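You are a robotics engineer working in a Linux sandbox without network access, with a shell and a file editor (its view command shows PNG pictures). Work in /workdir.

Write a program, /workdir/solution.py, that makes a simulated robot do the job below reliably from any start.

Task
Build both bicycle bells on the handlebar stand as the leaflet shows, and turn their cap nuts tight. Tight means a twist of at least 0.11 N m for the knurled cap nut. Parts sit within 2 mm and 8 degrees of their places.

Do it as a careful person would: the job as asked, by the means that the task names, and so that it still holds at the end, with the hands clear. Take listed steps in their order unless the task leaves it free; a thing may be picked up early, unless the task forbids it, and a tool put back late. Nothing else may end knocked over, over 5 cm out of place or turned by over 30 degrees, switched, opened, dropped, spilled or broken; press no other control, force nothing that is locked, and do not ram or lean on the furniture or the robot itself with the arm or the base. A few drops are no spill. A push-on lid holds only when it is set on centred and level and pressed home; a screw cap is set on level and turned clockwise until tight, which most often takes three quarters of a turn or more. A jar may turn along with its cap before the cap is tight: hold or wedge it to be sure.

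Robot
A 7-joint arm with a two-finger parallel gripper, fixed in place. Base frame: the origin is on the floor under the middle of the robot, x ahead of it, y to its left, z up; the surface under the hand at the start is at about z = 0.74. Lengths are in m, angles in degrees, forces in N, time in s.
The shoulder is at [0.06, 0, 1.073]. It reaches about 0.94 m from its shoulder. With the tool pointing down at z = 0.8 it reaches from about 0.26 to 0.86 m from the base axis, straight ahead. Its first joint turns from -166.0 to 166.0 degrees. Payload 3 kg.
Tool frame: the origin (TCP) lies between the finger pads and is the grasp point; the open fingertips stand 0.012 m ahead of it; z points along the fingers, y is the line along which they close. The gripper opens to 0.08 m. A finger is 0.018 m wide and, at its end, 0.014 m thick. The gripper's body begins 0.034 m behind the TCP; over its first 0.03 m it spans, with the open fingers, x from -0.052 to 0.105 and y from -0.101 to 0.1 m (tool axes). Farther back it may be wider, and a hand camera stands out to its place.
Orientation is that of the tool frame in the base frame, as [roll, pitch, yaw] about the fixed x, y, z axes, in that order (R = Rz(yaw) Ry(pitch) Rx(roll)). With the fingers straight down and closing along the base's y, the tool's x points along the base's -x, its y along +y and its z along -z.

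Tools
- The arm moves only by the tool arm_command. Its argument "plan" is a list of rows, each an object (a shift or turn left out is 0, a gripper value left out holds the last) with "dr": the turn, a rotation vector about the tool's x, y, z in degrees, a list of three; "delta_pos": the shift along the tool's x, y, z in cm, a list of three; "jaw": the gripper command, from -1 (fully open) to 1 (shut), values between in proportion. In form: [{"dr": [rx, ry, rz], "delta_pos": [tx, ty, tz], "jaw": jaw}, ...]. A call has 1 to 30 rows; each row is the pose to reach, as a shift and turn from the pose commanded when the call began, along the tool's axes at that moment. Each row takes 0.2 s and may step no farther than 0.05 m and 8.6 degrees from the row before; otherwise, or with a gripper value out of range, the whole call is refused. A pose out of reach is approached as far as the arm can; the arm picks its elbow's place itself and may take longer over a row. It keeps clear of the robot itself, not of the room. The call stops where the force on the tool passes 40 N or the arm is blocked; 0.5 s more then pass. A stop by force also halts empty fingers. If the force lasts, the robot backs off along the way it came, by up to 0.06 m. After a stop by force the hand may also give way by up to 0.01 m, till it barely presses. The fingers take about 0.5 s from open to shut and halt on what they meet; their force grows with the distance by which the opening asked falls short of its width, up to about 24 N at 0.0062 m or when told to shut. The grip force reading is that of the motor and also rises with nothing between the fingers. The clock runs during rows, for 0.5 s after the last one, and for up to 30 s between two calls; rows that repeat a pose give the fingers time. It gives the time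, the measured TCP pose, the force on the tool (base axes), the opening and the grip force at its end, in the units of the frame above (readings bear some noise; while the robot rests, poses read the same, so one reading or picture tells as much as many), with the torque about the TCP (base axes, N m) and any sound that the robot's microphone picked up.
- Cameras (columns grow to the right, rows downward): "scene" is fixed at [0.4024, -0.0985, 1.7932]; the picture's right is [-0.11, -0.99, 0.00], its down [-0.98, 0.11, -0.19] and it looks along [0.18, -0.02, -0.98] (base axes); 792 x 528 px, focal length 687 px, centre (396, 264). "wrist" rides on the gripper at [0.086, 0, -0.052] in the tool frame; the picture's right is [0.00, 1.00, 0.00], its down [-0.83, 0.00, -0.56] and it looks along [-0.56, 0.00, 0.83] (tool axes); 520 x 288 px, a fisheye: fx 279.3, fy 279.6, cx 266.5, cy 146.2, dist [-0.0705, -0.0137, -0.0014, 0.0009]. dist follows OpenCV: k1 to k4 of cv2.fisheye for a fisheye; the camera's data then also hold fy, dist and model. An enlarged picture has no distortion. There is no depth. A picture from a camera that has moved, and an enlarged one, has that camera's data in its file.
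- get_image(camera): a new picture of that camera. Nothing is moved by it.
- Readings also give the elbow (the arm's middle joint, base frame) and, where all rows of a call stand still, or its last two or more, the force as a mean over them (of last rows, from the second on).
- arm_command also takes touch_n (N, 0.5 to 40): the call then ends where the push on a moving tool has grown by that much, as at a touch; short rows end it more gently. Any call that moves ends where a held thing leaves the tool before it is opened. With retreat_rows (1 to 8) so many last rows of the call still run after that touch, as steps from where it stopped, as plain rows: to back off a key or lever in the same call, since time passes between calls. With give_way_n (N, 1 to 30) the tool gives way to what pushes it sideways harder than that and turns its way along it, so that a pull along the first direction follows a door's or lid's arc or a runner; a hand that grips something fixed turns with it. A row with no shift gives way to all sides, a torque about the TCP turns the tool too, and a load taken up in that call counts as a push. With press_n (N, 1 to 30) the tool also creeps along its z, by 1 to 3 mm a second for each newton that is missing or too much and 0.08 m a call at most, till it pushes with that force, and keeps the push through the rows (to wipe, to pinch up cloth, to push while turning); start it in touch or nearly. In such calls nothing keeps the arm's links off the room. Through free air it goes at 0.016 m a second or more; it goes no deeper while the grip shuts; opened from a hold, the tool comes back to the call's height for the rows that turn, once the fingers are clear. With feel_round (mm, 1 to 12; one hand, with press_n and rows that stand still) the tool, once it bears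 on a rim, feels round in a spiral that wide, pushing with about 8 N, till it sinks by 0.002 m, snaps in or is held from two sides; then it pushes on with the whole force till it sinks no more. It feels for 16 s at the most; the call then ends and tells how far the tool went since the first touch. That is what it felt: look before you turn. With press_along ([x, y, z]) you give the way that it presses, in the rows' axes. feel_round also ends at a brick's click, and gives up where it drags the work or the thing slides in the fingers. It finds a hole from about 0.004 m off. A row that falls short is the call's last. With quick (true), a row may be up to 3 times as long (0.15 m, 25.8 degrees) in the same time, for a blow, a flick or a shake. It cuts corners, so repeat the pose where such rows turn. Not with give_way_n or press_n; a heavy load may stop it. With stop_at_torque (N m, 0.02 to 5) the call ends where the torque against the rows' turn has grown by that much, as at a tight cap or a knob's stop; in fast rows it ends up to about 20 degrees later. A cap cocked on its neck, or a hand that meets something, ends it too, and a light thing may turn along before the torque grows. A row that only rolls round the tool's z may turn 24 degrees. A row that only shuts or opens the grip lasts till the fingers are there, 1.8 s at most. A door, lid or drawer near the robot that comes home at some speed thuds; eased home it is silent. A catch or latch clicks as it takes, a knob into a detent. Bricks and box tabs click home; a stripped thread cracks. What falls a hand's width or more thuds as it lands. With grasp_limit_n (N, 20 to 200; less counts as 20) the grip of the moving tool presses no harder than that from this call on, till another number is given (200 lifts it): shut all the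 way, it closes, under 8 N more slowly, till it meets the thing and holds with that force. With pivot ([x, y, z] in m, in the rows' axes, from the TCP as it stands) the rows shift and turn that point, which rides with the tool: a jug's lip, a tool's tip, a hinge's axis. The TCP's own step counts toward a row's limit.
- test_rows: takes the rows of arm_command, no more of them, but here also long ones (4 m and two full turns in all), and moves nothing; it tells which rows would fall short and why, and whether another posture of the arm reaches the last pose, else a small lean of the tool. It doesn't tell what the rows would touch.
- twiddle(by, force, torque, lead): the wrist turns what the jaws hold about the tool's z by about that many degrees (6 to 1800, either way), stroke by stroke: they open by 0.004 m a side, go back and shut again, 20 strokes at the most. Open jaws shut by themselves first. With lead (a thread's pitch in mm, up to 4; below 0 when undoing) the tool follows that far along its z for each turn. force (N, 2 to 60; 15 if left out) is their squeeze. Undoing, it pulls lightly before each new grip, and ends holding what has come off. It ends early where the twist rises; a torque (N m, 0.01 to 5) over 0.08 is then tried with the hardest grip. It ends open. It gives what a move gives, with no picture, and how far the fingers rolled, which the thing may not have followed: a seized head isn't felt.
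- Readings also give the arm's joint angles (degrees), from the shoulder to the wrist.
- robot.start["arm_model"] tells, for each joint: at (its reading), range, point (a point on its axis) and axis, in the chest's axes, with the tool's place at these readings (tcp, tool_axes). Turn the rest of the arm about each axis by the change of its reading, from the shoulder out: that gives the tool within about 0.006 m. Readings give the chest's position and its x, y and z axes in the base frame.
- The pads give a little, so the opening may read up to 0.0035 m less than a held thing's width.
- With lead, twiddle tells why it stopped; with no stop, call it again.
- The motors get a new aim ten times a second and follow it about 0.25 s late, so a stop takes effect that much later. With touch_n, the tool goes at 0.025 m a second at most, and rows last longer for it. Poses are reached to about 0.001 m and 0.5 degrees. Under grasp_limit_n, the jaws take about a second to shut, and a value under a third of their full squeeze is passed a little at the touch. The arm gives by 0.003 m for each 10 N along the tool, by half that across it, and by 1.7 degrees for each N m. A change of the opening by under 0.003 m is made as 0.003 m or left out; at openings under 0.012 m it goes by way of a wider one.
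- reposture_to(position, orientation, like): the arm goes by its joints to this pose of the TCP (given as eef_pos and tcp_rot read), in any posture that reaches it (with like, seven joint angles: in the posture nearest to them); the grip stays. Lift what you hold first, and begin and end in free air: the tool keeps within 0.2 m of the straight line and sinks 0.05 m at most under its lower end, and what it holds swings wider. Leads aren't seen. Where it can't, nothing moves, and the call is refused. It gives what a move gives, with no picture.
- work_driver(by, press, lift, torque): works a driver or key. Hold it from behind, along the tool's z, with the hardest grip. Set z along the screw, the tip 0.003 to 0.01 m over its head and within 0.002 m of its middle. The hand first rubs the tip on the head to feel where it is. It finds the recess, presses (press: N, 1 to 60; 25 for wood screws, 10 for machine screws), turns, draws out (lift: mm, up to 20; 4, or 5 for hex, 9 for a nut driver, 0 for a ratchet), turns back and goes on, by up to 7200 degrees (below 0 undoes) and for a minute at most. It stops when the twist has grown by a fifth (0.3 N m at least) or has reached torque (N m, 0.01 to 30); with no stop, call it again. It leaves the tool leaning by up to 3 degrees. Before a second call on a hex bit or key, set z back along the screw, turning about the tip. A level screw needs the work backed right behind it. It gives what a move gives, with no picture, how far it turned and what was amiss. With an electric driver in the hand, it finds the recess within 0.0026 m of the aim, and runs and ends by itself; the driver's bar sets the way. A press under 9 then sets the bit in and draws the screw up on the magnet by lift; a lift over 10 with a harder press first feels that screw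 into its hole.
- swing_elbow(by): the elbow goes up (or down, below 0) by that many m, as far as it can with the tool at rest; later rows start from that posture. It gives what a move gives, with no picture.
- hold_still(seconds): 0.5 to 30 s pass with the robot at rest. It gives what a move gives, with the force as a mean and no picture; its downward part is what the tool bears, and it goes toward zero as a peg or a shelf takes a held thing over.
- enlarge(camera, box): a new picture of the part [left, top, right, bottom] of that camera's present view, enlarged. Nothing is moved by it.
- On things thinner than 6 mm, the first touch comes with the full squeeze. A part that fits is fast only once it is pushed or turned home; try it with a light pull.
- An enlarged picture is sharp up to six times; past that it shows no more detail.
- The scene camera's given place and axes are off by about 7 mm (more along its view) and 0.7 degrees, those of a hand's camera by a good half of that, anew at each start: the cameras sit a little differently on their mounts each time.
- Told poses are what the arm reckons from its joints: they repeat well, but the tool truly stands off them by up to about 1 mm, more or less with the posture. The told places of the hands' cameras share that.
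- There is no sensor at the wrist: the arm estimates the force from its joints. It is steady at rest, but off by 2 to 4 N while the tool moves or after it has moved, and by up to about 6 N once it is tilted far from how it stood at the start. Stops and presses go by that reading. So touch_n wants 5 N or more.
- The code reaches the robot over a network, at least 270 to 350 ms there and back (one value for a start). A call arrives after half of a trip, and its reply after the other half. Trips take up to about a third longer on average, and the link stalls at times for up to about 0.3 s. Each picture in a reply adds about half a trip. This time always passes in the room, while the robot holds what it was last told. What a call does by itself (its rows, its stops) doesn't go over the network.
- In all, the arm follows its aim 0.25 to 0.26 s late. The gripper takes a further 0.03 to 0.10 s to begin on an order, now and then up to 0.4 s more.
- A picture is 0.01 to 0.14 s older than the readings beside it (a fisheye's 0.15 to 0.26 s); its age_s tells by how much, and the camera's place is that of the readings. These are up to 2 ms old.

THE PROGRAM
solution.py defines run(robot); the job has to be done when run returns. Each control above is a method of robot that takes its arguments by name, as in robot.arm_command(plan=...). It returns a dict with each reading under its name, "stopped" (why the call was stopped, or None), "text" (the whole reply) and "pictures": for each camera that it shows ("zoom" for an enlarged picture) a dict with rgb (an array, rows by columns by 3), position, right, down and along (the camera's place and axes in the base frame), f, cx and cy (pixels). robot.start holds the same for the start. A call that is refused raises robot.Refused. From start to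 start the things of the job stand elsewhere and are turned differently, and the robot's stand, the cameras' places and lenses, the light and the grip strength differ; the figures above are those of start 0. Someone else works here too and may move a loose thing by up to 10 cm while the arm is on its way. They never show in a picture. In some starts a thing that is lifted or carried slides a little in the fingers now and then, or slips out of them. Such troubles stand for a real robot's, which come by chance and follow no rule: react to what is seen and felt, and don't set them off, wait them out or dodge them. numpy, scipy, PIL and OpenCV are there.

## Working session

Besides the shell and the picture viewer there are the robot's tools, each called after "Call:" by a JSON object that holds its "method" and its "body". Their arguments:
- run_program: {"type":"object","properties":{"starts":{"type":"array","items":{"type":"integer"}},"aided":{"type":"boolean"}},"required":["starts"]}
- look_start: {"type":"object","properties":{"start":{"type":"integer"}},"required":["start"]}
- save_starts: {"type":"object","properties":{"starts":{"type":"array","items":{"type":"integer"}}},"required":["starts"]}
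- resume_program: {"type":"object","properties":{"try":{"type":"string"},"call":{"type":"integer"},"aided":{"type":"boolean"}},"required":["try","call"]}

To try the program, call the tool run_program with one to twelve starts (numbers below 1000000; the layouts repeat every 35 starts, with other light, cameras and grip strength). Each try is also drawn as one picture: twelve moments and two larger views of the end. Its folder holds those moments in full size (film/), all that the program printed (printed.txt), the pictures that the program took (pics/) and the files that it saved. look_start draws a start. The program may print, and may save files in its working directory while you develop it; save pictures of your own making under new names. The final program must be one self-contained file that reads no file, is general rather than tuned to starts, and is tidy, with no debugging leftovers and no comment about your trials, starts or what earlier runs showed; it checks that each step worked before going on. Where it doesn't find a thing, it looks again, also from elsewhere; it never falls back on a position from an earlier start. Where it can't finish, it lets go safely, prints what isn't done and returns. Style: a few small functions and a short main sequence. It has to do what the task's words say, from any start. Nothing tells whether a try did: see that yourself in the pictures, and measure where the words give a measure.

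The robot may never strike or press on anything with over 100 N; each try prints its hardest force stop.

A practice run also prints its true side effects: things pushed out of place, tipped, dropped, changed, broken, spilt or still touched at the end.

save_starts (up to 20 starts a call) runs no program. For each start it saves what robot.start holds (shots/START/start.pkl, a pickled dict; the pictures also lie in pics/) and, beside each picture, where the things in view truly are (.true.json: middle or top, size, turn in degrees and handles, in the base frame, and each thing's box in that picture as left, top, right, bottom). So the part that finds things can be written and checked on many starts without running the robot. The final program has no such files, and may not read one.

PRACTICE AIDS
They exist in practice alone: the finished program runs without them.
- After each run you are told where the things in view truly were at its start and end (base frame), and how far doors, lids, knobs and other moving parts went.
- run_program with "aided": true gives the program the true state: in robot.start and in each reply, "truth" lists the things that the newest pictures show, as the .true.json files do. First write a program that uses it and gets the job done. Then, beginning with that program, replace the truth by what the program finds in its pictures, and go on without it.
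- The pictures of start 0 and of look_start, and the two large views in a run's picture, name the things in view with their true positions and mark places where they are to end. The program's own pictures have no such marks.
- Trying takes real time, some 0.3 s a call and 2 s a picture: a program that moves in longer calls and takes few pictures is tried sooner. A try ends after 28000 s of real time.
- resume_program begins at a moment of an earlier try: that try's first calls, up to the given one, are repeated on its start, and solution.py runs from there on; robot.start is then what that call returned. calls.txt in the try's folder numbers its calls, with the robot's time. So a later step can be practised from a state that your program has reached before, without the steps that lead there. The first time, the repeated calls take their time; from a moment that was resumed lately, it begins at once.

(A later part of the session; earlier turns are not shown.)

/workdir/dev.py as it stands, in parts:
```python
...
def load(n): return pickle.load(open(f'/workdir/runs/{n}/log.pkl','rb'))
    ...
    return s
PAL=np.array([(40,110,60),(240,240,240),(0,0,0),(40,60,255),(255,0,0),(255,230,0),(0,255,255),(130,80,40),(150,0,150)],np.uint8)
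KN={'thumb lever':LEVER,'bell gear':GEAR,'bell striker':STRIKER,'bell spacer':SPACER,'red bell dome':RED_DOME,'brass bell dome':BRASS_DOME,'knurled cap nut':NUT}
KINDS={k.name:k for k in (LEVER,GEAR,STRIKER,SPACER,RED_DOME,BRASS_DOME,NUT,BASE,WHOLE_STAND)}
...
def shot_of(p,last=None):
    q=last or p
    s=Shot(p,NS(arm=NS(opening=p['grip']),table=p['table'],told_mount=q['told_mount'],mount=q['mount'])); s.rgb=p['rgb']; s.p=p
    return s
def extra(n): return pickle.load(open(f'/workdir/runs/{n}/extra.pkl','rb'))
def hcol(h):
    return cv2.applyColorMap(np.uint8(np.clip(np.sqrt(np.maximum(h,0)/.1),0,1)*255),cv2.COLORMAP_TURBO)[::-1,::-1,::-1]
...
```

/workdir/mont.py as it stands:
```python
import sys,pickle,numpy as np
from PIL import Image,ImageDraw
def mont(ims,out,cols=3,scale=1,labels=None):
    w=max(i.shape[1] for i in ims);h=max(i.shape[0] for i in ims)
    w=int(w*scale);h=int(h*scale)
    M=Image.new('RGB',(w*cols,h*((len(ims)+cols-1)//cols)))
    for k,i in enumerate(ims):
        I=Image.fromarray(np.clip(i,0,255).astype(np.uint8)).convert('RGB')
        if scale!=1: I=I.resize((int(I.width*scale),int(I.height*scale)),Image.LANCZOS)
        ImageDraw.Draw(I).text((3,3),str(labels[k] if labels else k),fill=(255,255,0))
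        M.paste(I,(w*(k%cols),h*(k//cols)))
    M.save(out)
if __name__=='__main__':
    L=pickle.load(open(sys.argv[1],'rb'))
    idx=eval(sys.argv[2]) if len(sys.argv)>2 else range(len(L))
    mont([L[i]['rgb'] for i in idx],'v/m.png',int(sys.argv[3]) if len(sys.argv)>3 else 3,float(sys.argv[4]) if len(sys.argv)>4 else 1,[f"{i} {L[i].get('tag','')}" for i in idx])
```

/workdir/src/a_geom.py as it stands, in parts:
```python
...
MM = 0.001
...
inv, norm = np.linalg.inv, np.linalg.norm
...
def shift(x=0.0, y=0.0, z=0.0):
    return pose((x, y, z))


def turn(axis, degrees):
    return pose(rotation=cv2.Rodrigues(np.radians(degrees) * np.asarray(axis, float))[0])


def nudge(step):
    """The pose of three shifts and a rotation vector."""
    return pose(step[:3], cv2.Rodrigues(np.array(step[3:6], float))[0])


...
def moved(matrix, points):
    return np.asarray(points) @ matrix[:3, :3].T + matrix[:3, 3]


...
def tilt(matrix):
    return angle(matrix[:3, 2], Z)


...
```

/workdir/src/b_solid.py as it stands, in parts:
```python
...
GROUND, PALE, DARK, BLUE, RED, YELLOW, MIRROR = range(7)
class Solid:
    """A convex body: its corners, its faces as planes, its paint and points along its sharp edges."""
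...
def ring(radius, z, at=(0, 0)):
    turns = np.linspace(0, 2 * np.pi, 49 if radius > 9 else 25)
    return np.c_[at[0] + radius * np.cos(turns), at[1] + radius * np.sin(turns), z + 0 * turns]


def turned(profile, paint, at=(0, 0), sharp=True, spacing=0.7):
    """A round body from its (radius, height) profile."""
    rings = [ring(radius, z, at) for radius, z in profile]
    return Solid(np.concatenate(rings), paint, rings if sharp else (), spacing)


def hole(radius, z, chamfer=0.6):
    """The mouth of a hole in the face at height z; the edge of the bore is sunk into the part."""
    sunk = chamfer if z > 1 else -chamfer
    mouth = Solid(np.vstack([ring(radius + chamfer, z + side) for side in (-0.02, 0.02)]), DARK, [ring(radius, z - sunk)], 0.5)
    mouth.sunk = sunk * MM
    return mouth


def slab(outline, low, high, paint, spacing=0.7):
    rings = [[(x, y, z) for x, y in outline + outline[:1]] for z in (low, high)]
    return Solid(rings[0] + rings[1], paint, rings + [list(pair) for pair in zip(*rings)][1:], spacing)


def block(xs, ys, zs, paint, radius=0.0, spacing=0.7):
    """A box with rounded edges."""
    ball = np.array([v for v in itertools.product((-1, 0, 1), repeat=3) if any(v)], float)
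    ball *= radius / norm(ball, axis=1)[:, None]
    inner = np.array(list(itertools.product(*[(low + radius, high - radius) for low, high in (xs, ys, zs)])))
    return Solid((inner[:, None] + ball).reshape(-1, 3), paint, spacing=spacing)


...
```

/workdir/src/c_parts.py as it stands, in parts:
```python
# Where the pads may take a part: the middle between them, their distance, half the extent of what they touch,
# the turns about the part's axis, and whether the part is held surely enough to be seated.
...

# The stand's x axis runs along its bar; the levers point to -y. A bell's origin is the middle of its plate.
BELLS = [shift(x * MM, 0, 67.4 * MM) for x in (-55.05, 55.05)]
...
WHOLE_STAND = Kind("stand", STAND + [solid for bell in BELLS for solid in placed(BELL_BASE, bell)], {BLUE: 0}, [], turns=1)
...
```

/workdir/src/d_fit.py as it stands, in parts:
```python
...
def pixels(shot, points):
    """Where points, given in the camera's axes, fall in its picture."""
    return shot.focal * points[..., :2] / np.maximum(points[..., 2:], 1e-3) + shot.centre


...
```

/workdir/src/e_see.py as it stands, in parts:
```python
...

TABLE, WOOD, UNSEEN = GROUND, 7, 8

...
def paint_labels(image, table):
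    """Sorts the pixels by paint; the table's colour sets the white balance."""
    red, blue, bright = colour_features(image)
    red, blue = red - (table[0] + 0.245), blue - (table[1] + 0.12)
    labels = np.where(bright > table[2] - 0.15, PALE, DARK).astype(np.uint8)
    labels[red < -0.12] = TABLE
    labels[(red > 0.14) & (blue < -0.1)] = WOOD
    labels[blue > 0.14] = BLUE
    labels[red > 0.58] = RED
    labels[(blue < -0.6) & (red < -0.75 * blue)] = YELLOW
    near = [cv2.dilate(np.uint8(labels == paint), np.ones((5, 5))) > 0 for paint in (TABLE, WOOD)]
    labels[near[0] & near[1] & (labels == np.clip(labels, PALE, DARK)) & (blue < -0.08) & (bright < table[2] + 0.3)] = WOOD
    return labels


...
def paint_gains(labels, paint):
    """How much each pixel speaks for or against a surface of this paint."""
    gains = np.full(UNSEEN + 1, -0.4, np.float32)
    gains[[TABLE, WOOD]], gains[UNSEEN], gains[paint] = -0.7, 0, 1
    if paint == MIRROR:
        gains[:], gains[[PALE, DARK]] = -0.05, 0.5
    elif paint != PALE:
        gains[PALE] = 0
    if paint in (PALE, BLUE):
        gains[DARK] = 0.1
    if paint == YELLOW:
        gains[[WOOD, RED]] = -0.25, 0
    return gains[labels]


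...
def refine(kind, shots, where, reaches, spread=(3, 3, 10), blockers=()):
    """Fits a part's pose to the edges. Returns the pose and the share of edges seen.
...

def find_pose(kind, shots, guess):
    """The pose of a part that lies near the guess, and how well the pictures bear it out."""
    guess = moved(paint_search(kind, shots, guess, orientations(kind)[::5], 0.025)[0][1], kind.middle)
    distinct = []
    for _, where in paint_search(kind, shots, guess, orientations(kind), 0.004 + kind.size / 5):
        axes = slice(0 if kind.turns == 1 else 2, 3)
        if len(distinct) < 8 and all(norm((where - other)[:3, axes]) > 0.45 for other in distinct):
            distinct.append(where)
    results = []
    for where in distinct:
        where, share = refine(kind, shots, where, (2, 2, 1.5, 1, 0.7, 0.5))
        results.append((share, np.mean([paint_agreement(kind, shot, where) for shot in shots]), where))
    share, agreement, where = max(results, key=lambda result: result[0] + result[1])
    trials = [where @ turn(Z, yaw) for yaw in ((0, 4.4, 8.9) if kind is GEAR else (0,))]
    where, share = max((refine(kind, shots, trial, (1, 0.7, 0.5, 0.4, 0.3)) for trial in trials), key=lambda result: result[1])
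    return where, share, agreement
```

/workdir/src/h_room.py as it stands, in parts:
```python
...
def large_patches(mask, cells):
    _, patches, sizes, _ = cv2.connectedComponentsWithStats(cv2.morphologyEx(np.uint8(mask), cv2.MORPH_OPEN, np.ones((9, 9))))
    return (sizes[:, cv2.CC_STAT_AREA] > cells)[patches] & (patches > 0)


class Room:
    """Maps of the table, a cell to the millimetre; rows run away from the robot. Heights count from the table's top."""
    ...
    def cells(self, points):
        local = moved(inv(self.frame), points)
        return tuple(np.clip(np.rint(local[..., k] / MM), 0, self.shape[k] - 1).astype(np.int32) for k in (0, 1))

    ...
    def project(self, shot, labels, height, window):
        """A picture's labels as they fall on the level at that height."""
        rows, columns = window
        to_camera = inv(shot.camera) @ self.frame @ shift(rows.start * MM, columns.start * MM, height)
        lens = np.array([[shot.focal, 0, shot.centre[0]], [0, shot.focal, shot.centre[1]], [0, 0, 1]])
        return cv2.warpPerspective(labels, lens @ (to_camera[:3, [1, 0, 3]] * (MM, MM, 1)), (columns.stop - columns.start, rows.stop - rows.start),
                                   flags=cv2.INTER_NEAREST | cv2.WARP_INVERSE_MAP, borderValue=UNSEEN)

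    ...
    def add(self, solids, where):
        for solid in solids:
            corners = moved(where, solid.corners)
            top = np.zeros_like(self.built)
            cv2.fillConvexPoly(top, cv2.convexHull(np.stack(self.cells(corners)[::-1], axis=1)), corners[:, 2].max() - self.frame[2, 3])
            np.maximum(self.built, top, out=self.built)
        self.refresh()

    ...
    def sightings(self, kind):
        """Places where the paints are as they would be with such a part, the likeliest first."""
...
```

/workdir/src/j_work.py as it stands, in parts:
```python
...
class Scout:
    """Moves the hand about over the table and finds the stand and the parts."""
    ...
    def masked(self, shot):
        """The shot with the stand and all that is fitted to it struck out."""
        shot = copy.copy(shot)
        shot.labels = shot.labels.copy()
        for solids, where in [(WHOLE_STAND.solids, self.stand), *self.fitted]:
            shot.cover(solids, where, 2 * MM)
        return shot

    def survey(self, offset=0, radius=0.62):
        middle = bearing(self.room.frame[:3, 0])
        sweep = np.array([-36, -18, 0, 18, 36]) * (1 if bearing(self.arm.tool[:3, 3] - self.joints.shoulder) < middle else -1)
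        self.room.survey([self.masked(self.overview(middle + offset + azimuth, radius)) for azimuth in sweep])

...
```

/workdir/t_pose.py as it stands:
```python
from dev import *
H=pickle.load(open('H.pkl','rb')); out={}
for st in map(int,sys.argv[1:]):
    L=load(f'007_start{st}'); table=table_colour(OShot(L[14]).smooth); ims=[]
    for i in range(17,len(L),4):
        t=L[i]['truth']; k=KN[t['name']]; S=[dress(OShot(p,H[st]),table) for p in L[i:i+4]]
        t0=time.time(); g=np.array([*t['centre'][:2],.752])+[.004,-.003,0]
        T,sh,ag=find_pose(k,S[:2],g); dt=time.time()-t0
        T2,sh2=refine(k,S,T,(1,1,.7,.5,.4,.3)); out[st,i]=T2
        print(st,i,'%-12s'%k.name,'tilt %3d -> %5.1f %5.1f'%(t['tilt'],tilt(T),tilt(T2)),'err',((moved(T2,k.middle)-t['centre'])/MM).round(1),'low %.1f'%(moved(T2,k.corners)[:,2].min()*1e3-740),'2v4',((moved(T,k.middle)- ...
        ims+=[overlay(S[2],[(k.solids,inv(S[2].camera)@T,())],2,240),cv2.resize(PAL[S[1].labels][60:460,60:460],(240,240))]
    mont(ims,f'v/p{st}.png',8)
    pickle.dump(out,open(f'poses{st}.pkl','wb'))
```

View /workdir/v/m.png

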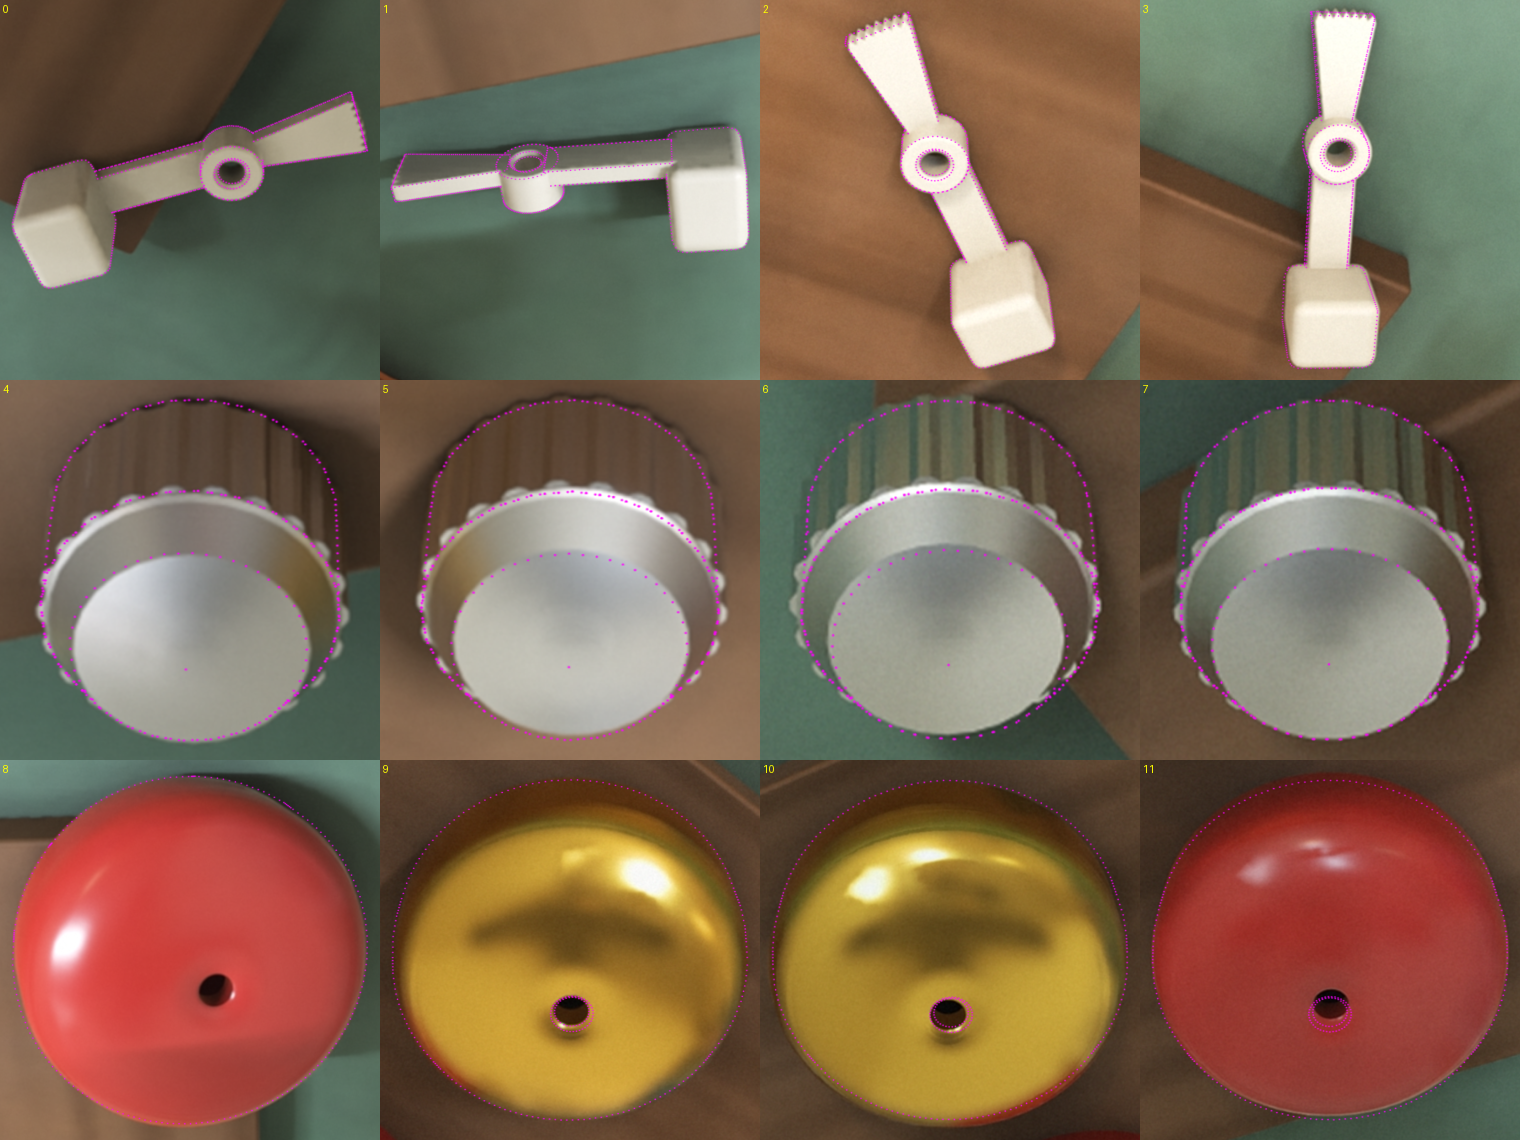

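```bash
cd /workdir && python - <<'E'
s=open('src/c_parts.py').read()
a=s.index('# Where the pads may'); b=s.index("# The stand's x axis")
new='''# Where the pads may take a part: the middle between them, their distance, half the extent of what they touch, the
# turns about the part's axis, and the lowest height for the fingertips on its seat (None if it isn't seated so).
Grip = collections.namedtuple("Grip", "centre width half_x half_z yaws floor")


def round_grip(height, width, half_z, floor):
    return [Grip((0, 0, height), width, 0.5, half_z, range(0, 360, 15), floor)]


class Kind:
    """A kind of part. Its z axis runs up through its hole, as it sits in the finished bell.

    paints gives the area in square millimetres that each paint shows from above; turns tells in how many ways
    the part fits its seat, 0 for a round one.
    """

    def __init__(self, name, solids, paints, grips, turns=0):
        self.name, self.solids, self.paints, self.grips, self.turns = name, solids, paints, grips, turns
        self.corners = np.concatenate([solid.corners for solid in solids])
        self.middle = (self.corners.min(axis=0) + self.corners.max(axis=0)) / 2
        self.size = np.ptp(self.corners, axis=0).max()


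def toothed(radius, low, high, teeth, paint):
    """A gear wheel: a disc with the outlines of its teeth as creases."""
    turns = (np.arange(teeth)[:, None] + (-0.33, -0.12, 0.12, 0.33)) * 2 * np.pi / teeth
    radii, rims = radius + np.array([0, 1, 1, 0]), [ring(radius, low), ring(radius, high)]
    tops = np.stack([radii * np.cos(turns), radii * np.sin(turns), high - 0.4 + 0 * turns], axis=2)
    return Solid(np.vstack(rims), paint, [*tops, *(tops - (high - low - 0.8) * Z)], 0.5)


def rectangle(x0, x1, half_width):
    return [(x0, -half_width), (x1, -half_width), (x1, half_width), (x0, half_width)]


def dome(name, paint):
    profile = [(29.2, 0), (29.25, 6), (28.6, 11), (26.4, 15), (22, 18), (17, 20), (11, 21.3), (3.5, 21.7)]
    shell = Solid(np.vstack([ring(*step) for step in profile]), paint, [ring(27.8, 0)], 1.2)
    return Kind(name, [shell, hole(2.7, 21.7, 0.25)], {paint: 2700}, round_grip(5, 58, 3, -2))


LEVER = Kind("thumb lever", [
    block((-34.15, -22.05), (-7.05, 7.05), (0, 15.9), PALE, 1.8), slab(rectangle(-23, -3, 3.5), 0, 2.8, PALE),
    slab([(3, -2.25), (21.3, -4.85), (21.3, 4.85), (3, 2.25)], 0, 2.8, PALE),
    turned([(5, 0), (5, 6.7)], PALE), hole(2.22, 6.7), hole(2.22, 0)], {PALE: 480},
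    [Grip((-28.1, 0, 8), 14, 4, 4, (0, 180), 0), Grip((-6.4, 0, 2), 55.4, 3.5, 2, (90, 270), None)], turns=1)
GEAR = Kind("gear", [toothed(10, 4.1, 8.05, 26, BLUE), turned([(3.4, 0), (3.4, 4.1)], BLUE), hole(2.23, 8.05), hole(2.23, 0)],
            {BLUE: 380}, round_grip(6, 20.5, 1.8, 3.2))
STRIKER = Kind("striker", [
    slab(rectangle(-21, 21, 5.95), 4.9, 6.9, PALE), turned([(4.3, 0), (4.3, 5)], MIRROR),
    turned([(6.55, 4.9), (6.55, 8.3)], PALE), hole(2.75, 8.3), hole(2.75, 0),
    *[turned([(r, 6.9), (r, top)], paint, (x, 0)) for x in (-17, 17) for r, top, paint in ((5.15, 8.45, YELLOW), (1.95, 9.3, PALE))]],
    {PALE: 350, YELLOW: 130}, [Grip((0, 0, 6.6), 13, 2, 1.5, (0, 180), 4.3), Grip((0, 0, 6.8), 44, 2, 1.6, (90, 270), None)], turns=2)
SPACER = Kind("spacer", [turned([(5.65, 0), (6.03, 0.4), (6.03, 7.7), (5.65, 8.1)], DARK, sharp=False), hole(2.76, 8.1), hole(2.76, 0)],
              {DARK: 140}, round_grip(4.05, 12, 3, 0.7))
DOMES = [dome("red dome", RED), dome("brass dome", YELLOW)]
NUT = Kind("cap nut", [turned([(7.72, 0), (7.72, 8.45)], MIRROR), turned([(7.7, 8.45), (6.05, 11.45), (0.1, 13)], PALE), hole(2.6, 0)],
           {PALE: 130, DARK: 70}, round_grip(5.5, 15.2, 3, 1.5))

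'''
open('src/c_parts.py','w').write(s[:a]+new+s[b:])
s=open('dev.py').read().replace('RED_DOME','DOMES[0]').replace('BRASS_DOME','DOMES[1]'); open('dev.py','w').write(s)
s=open('src/e_see.py').read()
s=s.replace('''def find_pose(kind, shots, guess):''','''def aimed_at_hole(shots, where):
    """Tips a dome until its hole lies on the darkest spot of the pictures."""
    centre = where @ shift(z=8 * MM)
    trials = np.array([centre @ nudge([0, 0, 0, *np.radians(lean), 0]) for lean in itertools.product(range(-36, 37, 3), repeat=2)])
    light = 0
    for shot in shots:
        seen = moved(inv(shot.camera), trials[:, :3, 3] + 13.4 * MM * trials[:, :3, 2])
        blurred = cv2.GaussianBlur(np.log(shot.smooth[..., 0] + 10), (0, 0), MM * shot.focal / max(seen[0, 2], 0.05))
        light += cv2.remap(blurred, np.float32(pixels(shot, seen))[None], None, cv2.INTER_LINEAR, borderValue=9)[0]
    return trials[light.argmin()] @ shift(z=-8 * MM)


def find_pose(kind, shots, guess):''')
s=s.replace('''        where, share = refine(kind, shots, where, (2, 2, 1.5, 1, 0.7, 0.5))
''','''        where, share = refine(kind, shots, where, (2, 2, 1.5, 1, 0.7, 0.5))
        if kind in DOMES and tilt(where) < 60:
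            where, share = refine(kind, shots, aimed_at_hole(shots, where), (1.5, 1, 0.7, 0.5))
''')
s=s.replace("((0, 4.4, 8.9) if kind is GEAR","((0, 4.6, 9.2) if kind is GEAR")
s=s.replace('''key=lambda result: result[1])
    return where, share, agreement''','''key=lambda result: result[1])
    if kind is SPACER and tilt(where) > 90:
        where = where @ shift(*2 * kind.middle) @ turn(X, 180)
    return where, share, agreement''')
open('src/e_see.py','w').write(s)
E
export OMP_NUM_THREADS=1 OPENBLAS_NUM_THREADS=1; cp poses0.pkl p0.bak; cp poses5.pkl p5.bak; cp poses25.pkl p25.bak; (python t_pose.py 0 > o1.txt &  python t_pose.py 25 5 > o2.txt; wait); cat o1.txt o2.txt | cut -c1-150
```

```text
0 17 cap nut      tilt   0 ->   0.4   0.9 err [ 0.2 -0.   0.2] low 9.6 2v4 [-0.03 -0.05 -0.14] share 0.62 0.64 ag 0.77 t 0.8
0 21 cap nut      tilt   0 ->   0.5   0.7 err [-0.1 -0.5  0.2] low 9.7 2v4 [-0.02  0.03  0.04] share 0.67 0.61 ag 0.77 t 0.8
0 25 red dome     tilt  19 ->  17.5  15.6 err [0.  0.2 0.5] low 2.2 2v4 [0.11 0.27 0.07] share 0.52 0.48 ag 0.92 t 0.6
0 29 striker      tilt   0 ->   0.2   0.4 err [-0.1  0.3 -0.4] low 9.9 2v4 [-0.21  0.2   0.46] share 0.63 0.61 ag 0.73 t 1.7
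0 33 thumb lever  tilt   0 ->   0.2   0.1 err [ 0.5 -0.3 -0.6] low 9.4 2v4 [-0.08  0.12  0.25] share 0.78 0.74 ag 0.85 t 1.6
0 37 spacer       tilt   0 ->   1.0   1.0 err [ 0.3 -0.1 -0.8] low -1.0 2v4 [ 0.03  0.   -0.05] share 0.59 0.49 ag 0.98 t 0.3
0 41 gear         tilt   0 ->  60.0  60.0 err [-15.9 -31.2   9.4] low 14.8 2v4 [-0.13 -0.04 -0.06] share 0.00 0.00 ag 0.00 t 0.9
0 45 gear         tilt 180 -> 179.0 179.2 err [-0.4 -0.3 -0.2] low -0.4 2v4 [-0.15  0.    0.23] share 0.51 0.46 ag 0.81 t 0.9
0 49 spacer       tilt 180 ->   0.1   1.2 err [-0.4 -0.3 -0.7] low -0.9 2v4 [ 0.17 -0.03 -0.19] share 0.59 0.51 ag 0.90 t 0.3
0 53 striker      tilt   0 ->   0.6   0.4 err [ 0.1  0.1 -0.4] low 9.9 2v4 [-0.01 -0.02  0.14] share 0.57 0.54 ag 0.75 t 1.9
0 57 thumb lever  tilt  90 ->  90.6  89.1 err [-0.1 -0.5 -0.2] low -0.6 2v4 [-0.08  0.17  0.12] share 0.67 0.58 ag 0.89 t 1.7
25 17 cap nut      tilt  89 ->  25.0  25.0 err [30.4 -4.8 26.1] low 23.9 2v4 [ 0.  0. -0.] share 0.00 0.00 ag 0.00 t 0.8
25 21 brass dome   tilt   0 ->   1.3   1.3 err [-0.3  0.5 -0.5] low 9.0 2v4 [ 0.1  -0.16 -0.29] share 0.47 0.42 ag 0.92 t 0.5
25 25 red dome     tilt   0 ->   3.2   2.9 err [-0.4  0.2  1.1] low 9.7 2v4 [0.09 0.17 0.16] share 0.45 0.45 ag 0.93 t 0.6
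25 29 cap nut      tilt   0 ->   0.8   2.1 err [-0.2  0.5 -0.2] low -0.9 2v4 [ 0.08 -0.36 -0.51] share 0.60 0.59 ag 0.79 t 0.9
25 33 striker      tilt 180 -> 178.6 179.8 err [-0.1 -0.1 -1.5] low -1.1 2v4 [ 0.26 -0.   -0.11] share 0.55 0.52 ag 0.85 t 1.8
25 37 spacer       tilt   0 ->   0.5   0.9 err [-0.5  0.3 -0.7] low 9.2 2v4 [-0.16  0.09  0.22] share 0.65 0.58 ag 0.90 t 0.4
25 41 spacer       tilt   0 ->   0.9   0.7 err [-0.5 -0.1 -0.5] low -0.6 2v4 [ 0.04  0.01 -0.03] share 0.70 0.57 ag 0.71 t 0.4
25 45 striker      tilt  18 ->  16.9  17.7 err [-0.4  0.2  0.4] low 0.7 2v4 [ 0.02 -0.01 -0.16] share 0.68 0.64 ag 0.78 t 1.8
25 49 gear         tilt   0 ->   0.7   0.4 err [-0.6  0.4 -0.4] low 9.6 2v4 [-0.12  0.06  0.1 ] share 0.61 0.52 ag 0.80 t 1.0
25 53 thumb lever  tilt   0 ->   0.3   0.2 err [-1.1 -0.1 -0.2] low 9.7 2v4 [ 0.14  0.06 -0.13] share 0.73 0.69 ag 0.94 t 1.6
25 57 gear         tilt   0 ->   0.9   0.6 err [-0.6  0.7  0.2] low 0.2 2v4 [-0.05  0.01  0.06] share 0.56 0.49 ag 0.81 t 0.9
25 61 thumb lever  tilt  15 ->  14.1  14.3 err [-0.6 -0.2  0.2] low -0.3 2v4 [-0.45  0.15  0.54] share 0.72 0.59 ag 0.92 t 1.6
5 17 cap nut      tilt   0 ->   0.8   2.6 err [ 0.6 -0.8 -0.1] low 9.1 2v4 [-0.29 -0.03  0.01] share 0.68 0.54 ag 0.82 t 0.9
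5 21 cap nut      tilt   0 ->   0.5   0.9 err [ 0.4 -0.7  0.3] low 9.7 2v4 [-0.08  0.03  0.02] share 0.71 0.63 ag 0.80 t 0.9
5 25 brass dome   tilt   0 ->   2.0   1.0 err [ 0.4 -0.7  0.3] low 10.0 2v4 [ 0.01  0.07 -0.17] share 0.46 0.42 ag 0.93 t 0.7
5 29 red dome     tilt   0 ->   3.8   4.4 err [ 0.5 -0.4  1.2] low 9.1 2v4 [-0.46  0.27  0.41] share 0.46 0.41 ag 0.94 t 0.6
5 33 striker      tilt   0 ->   1.1   0.5 err [ 0.8 -0.3 -0. ] low 10.3 2v4 [ 0.1  -0.05 -0.14] share 0.68 0.63 ag 0.77 t 1.7
5 37 striker      tilt  20 ->  19.6  19.5 err [ 0.2 -0.7 -0.7] low -0.7 2v4 [ 0.01 -0.14 -0.29] share 0.61 0.60 ag 0.77 t 1.7
5 41 gear         tilt   0 ->   0.3   0.4 err [ 1.  -0.6  0.1] low 10.0 2v4 [-0.13 -0.02  0.12] share 0.58 0.52 ag 0.81 t 0.8
5 45 gear         tilt   0 ->   0.6   0.1 err [-0.3 -2.3 -2.1] low -2.1 2v4 [-0.12  0.04  0.02] share 0.51 0.41 ag 0.82 t 0.8
5 49 spacer       tilt   0 ->   1.5   1.7 err [-0.3 -2.7 -3.1] low -3.3 2v4 [-0.01 -0.01  0.01] share 0.71 0.48 ag 0.85 t 0.3
5 53 thumb lever  tilt   0 ->   0.5   0.5 err [-0.1 -3.1 -3. ] low 7.0 2v4 [ 0.05 -0.04 -0.14] share 0.78 0.59 ag 0.92 t 1.5
5 57 thumb lever  tilt  90 ->  88.8  88.5 err [ 0.1 -3.2 -2.7] low -3.1 2v4 [-0.12  0.02 -0.13] share 0.70 0.53 ag 0.90 t 1.5
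5 61 spacer       tilt  90 ->  88.9  89.3 err [ 0.7 -3.4 -3.4] low -3.5 2v4 [-0.09 -0.14 -0.01] share 0.51 0.57 ag 0.92 t 0.3
```

```bash
cd /workdir && cat > t_room.py <<'E'
from dev import *
ims=[]
for n in sys.argv[1:]:
    L=load(n); E=extra(n); frame=E['room']['frame']@inv(shift(.25,-.75))
    sc=Scout.__new__(Scout); sc.stand=E['stand']; sc.fitted=[]; room=Room(frame); room.add(WHOLE_STAND.solids,sc.stand)
    idx=[i for i,p in enumerate(L) if p['f']<400 and i>5][:7]; print(idx)
    S=[sc.masked(shot_of(L[i],L[idx[-1]])) for i in idx]
    room.survey(S)
    whole=tuple(slice(0,s) for s in room.shape)
    seen=np.array([room.project(s,s.labels,.005,whole) for s in S]); pic=np.zeros((*room.shape,3)); cnt=np.zeros(room.shape)
    for l in seen: pic+=PAL[l]*(l!=UNSEEN)[...,None]; cnt+=l!=UNSEEN
    pic=np.uint8(pic/np.maximum(cnt,1)[...,None]); pic[cnt==0]=(150,0,150)
    for k in (LEVER,GEAR,STRIKER,SPACER,*DOMES,NUT):
        for j,g in enumerate(room.sightings(k)[:4]):
            r,c=room.cells(g); cv2.circle(pic,(int(c),int(r)),22+3*j,(255,255,0) if j<2 else (0,255,255),1)
    pic=np.ascontiguousarray(pic[::-1,::-1])
    for m,k in enumerate((LEVER,GEAR,STRIKER,SPACER,*DOMES,NUT)):
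        for j,g in enumerate(room.sightings(k)[:4]):
            r,c=room.cells(g); cv2.putText(pic,k.name.split()[-1][:3]+str(j),(1500-int(c)+22,850-int(r)-20+8*m),0,.6,(255,255,255),1)
    ims+=[cv2.resize(pic,(900,510),interpolation=cv2.INTER_AREA),cv2.resize(np.ascontiguousarray(hcol(room.fine)),(900,510),interpolation=cv2.INTER_AREA)]
mont(ims,'v/m.png',2)
E
export OMP_NUM_THREADS=1 OPENBLAS_NUM_THREADS=1; python t_room.py 010_start0 010_start21
```

```text
[]Traceback (most recent call last):
  File "/workdir/t_room.py", line 8, in <module>
    room.survey(S)
    ~~~~~~~~~~~^^^
  File "/workdir/src/h_room.py", line 58, in survey
    cloth = large_patches((seen == RED).any(axis=0) & ~table, 7000)
  File "/workdir/src/h_room.py", line 11, in large_patches
    _, patches, sizes, _ = cv2.connectedComponentsWithStats(cv2.morphologyEx(np.uint8(mask), cv2.MORPH_OPEN, np.ones((9, 9))))
                                                            ~~~~~~~~~~~~~~~~^^^^^^^^^^^^^^^^^^^^^^^^^^^^^^^^^^^^^^^^^^^^^^^^^
cv2.error: OpenCV(4.12.0) :-1: error: (-5:Bad argument) in function 'morphologyEx'
> Overload resolution failed:
>  - src is not a numpy array, neither a scalar
>  - Expected Ptr<cv::UMat> for argument 'src'
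```

View /workdir/v/m.png

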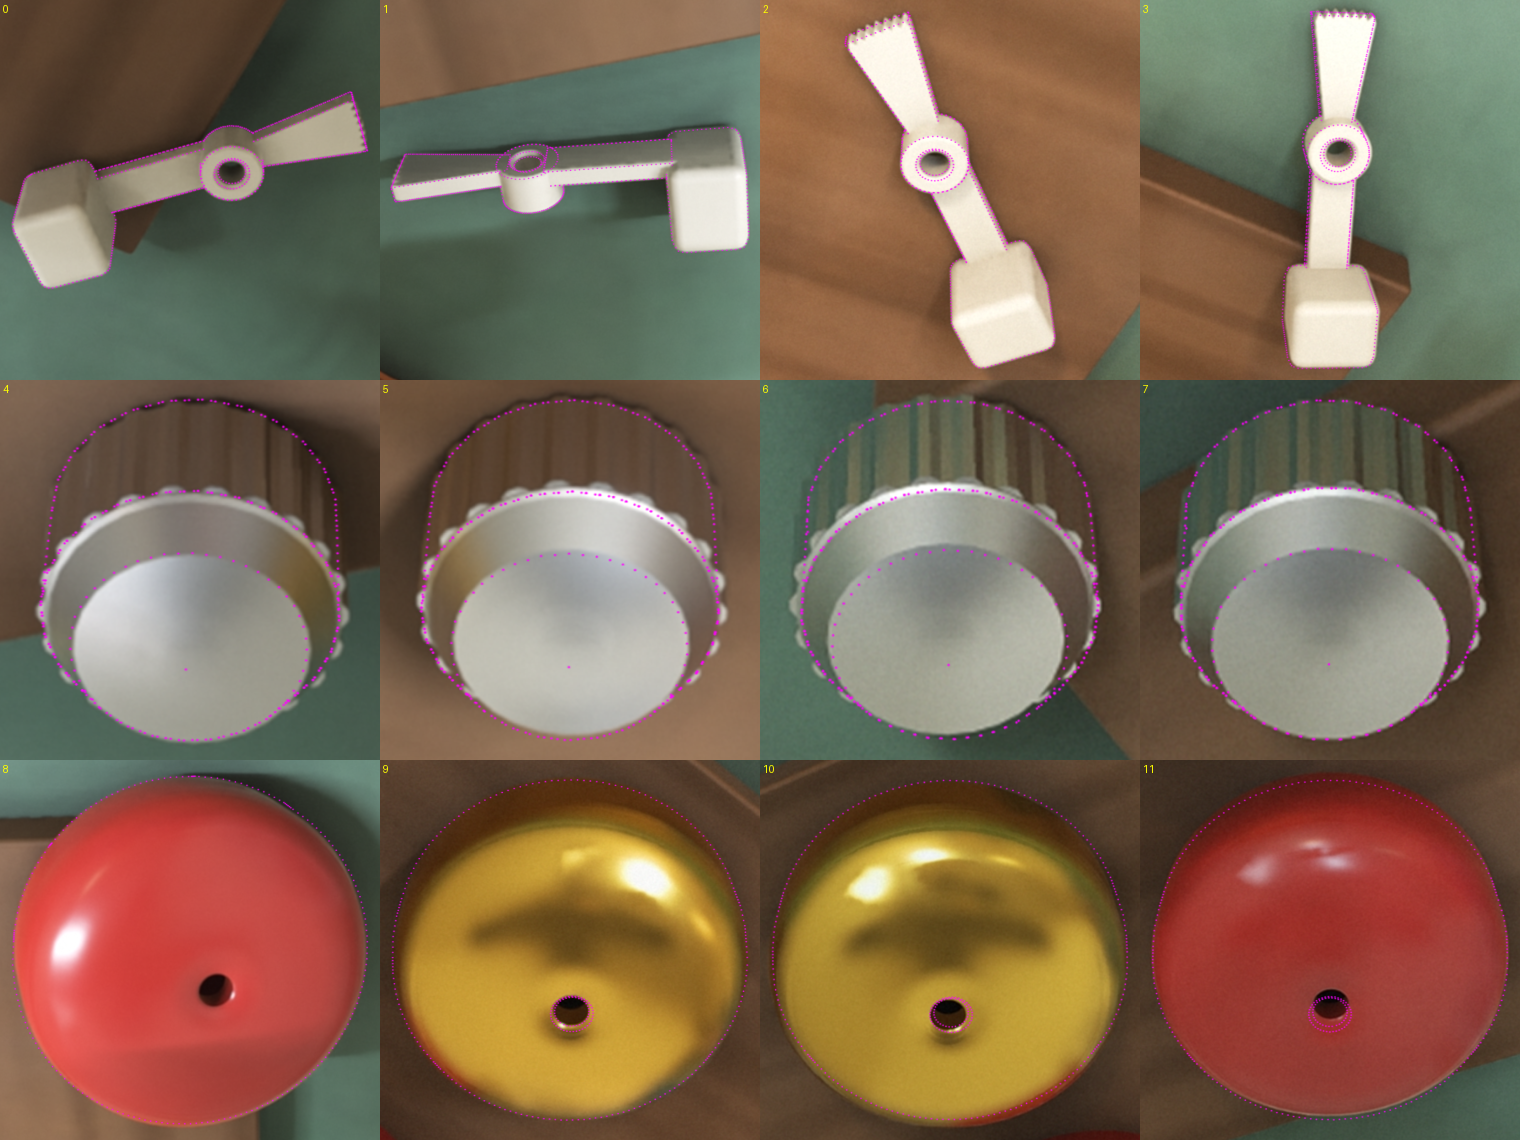

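```bash
cd /workdir && python - <<'E'
s=open('src/e_see.py').read()
s=s.replace("TABLE, WOOD, UNSEEN = GROUND, 7, 8","TABLE, WOOD, ORANGE, UNSEEN = GROUND, 7, 8, 9")
s=s.replace('''    labels[blue > 0.14] = BLUE
''','''    labels[(red > 0.37) & (blue < -0.3)] = ORANGE
    labels[blue > 0.14] = BLUE
''')
s=s.replace("gains[[WOOD, RED]] = -0.25, 0","gains[[WOOD, ORANGE, RED]] = -0.25, 0, 0")
open('src/e_see.py','w').write(s)
s=open('dev.py').read().replace("(130,80,40),(150,0,150)","(130,80,40),(255,130,0),(150,0,150)"); open('dev.py','w').write(s)
s=open('t_room.py').read().replace("[i for i,p in enumerate(L) if p['f']<400 and i>5][:7]","[i for i,p in enumerate(L[:22]) if p['f']<600 and i>8][:7]"); open('t_room.py','w').write(s)
s=open('src/j_work.py').read()
s=s.replace('''        for solids, where in [(WHOLE_STAND.solids, self.stand), *self.fitted]:''','''        for solids, where in [(shot.fingers, shot.tool), (WHOLE_STAND.solids, self.stand), *self.fitted]:''')
open('src/j_work.py','w').write(s)
s=open('src/h_room.py').read()
s=s.replace("cloth = large_patches((seen == RED).any(axis=0) & ~table, 7000)","cloth = large_patches(np.isin(seen, (ORANGE, RED)).any(axis=0) & ~table, 7000)")
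open('src/h_room.py','w').write(s)
E
export OMP_NUM_THREADS=1 OPENBLAS_NUM_THREADS=1; python -c "
from dev import *
L=load('010_start0'); print([round(p['f']) for p in L[:20]])"; python t_room.py 010_start0 010_start21
```

```text
[497, 782, 785, 784, 579, 784, 455, 784, 784, 786, 497, 497, 497, 497, 497, 596, 598, 591, 656, 1520]
[10, 11, 12, 13, 14, 15, 16]
[10, 11, 12, 13, 14, 16, 17]
```

```bash
cd /workdir && sed -i "s/if p\['f'\]<600 and i>8\]/if abs(p['f']-497)<2 and i>8]/" t_room.py; export OMP_NUM_THREADS=1 OPENBLAS_NUM_THREADS=1;  python t_room.py 010_start0 010_start21
```

```text
[10, 11, 12, 13, 14]
[10, 11, 12, 13, 14]
```

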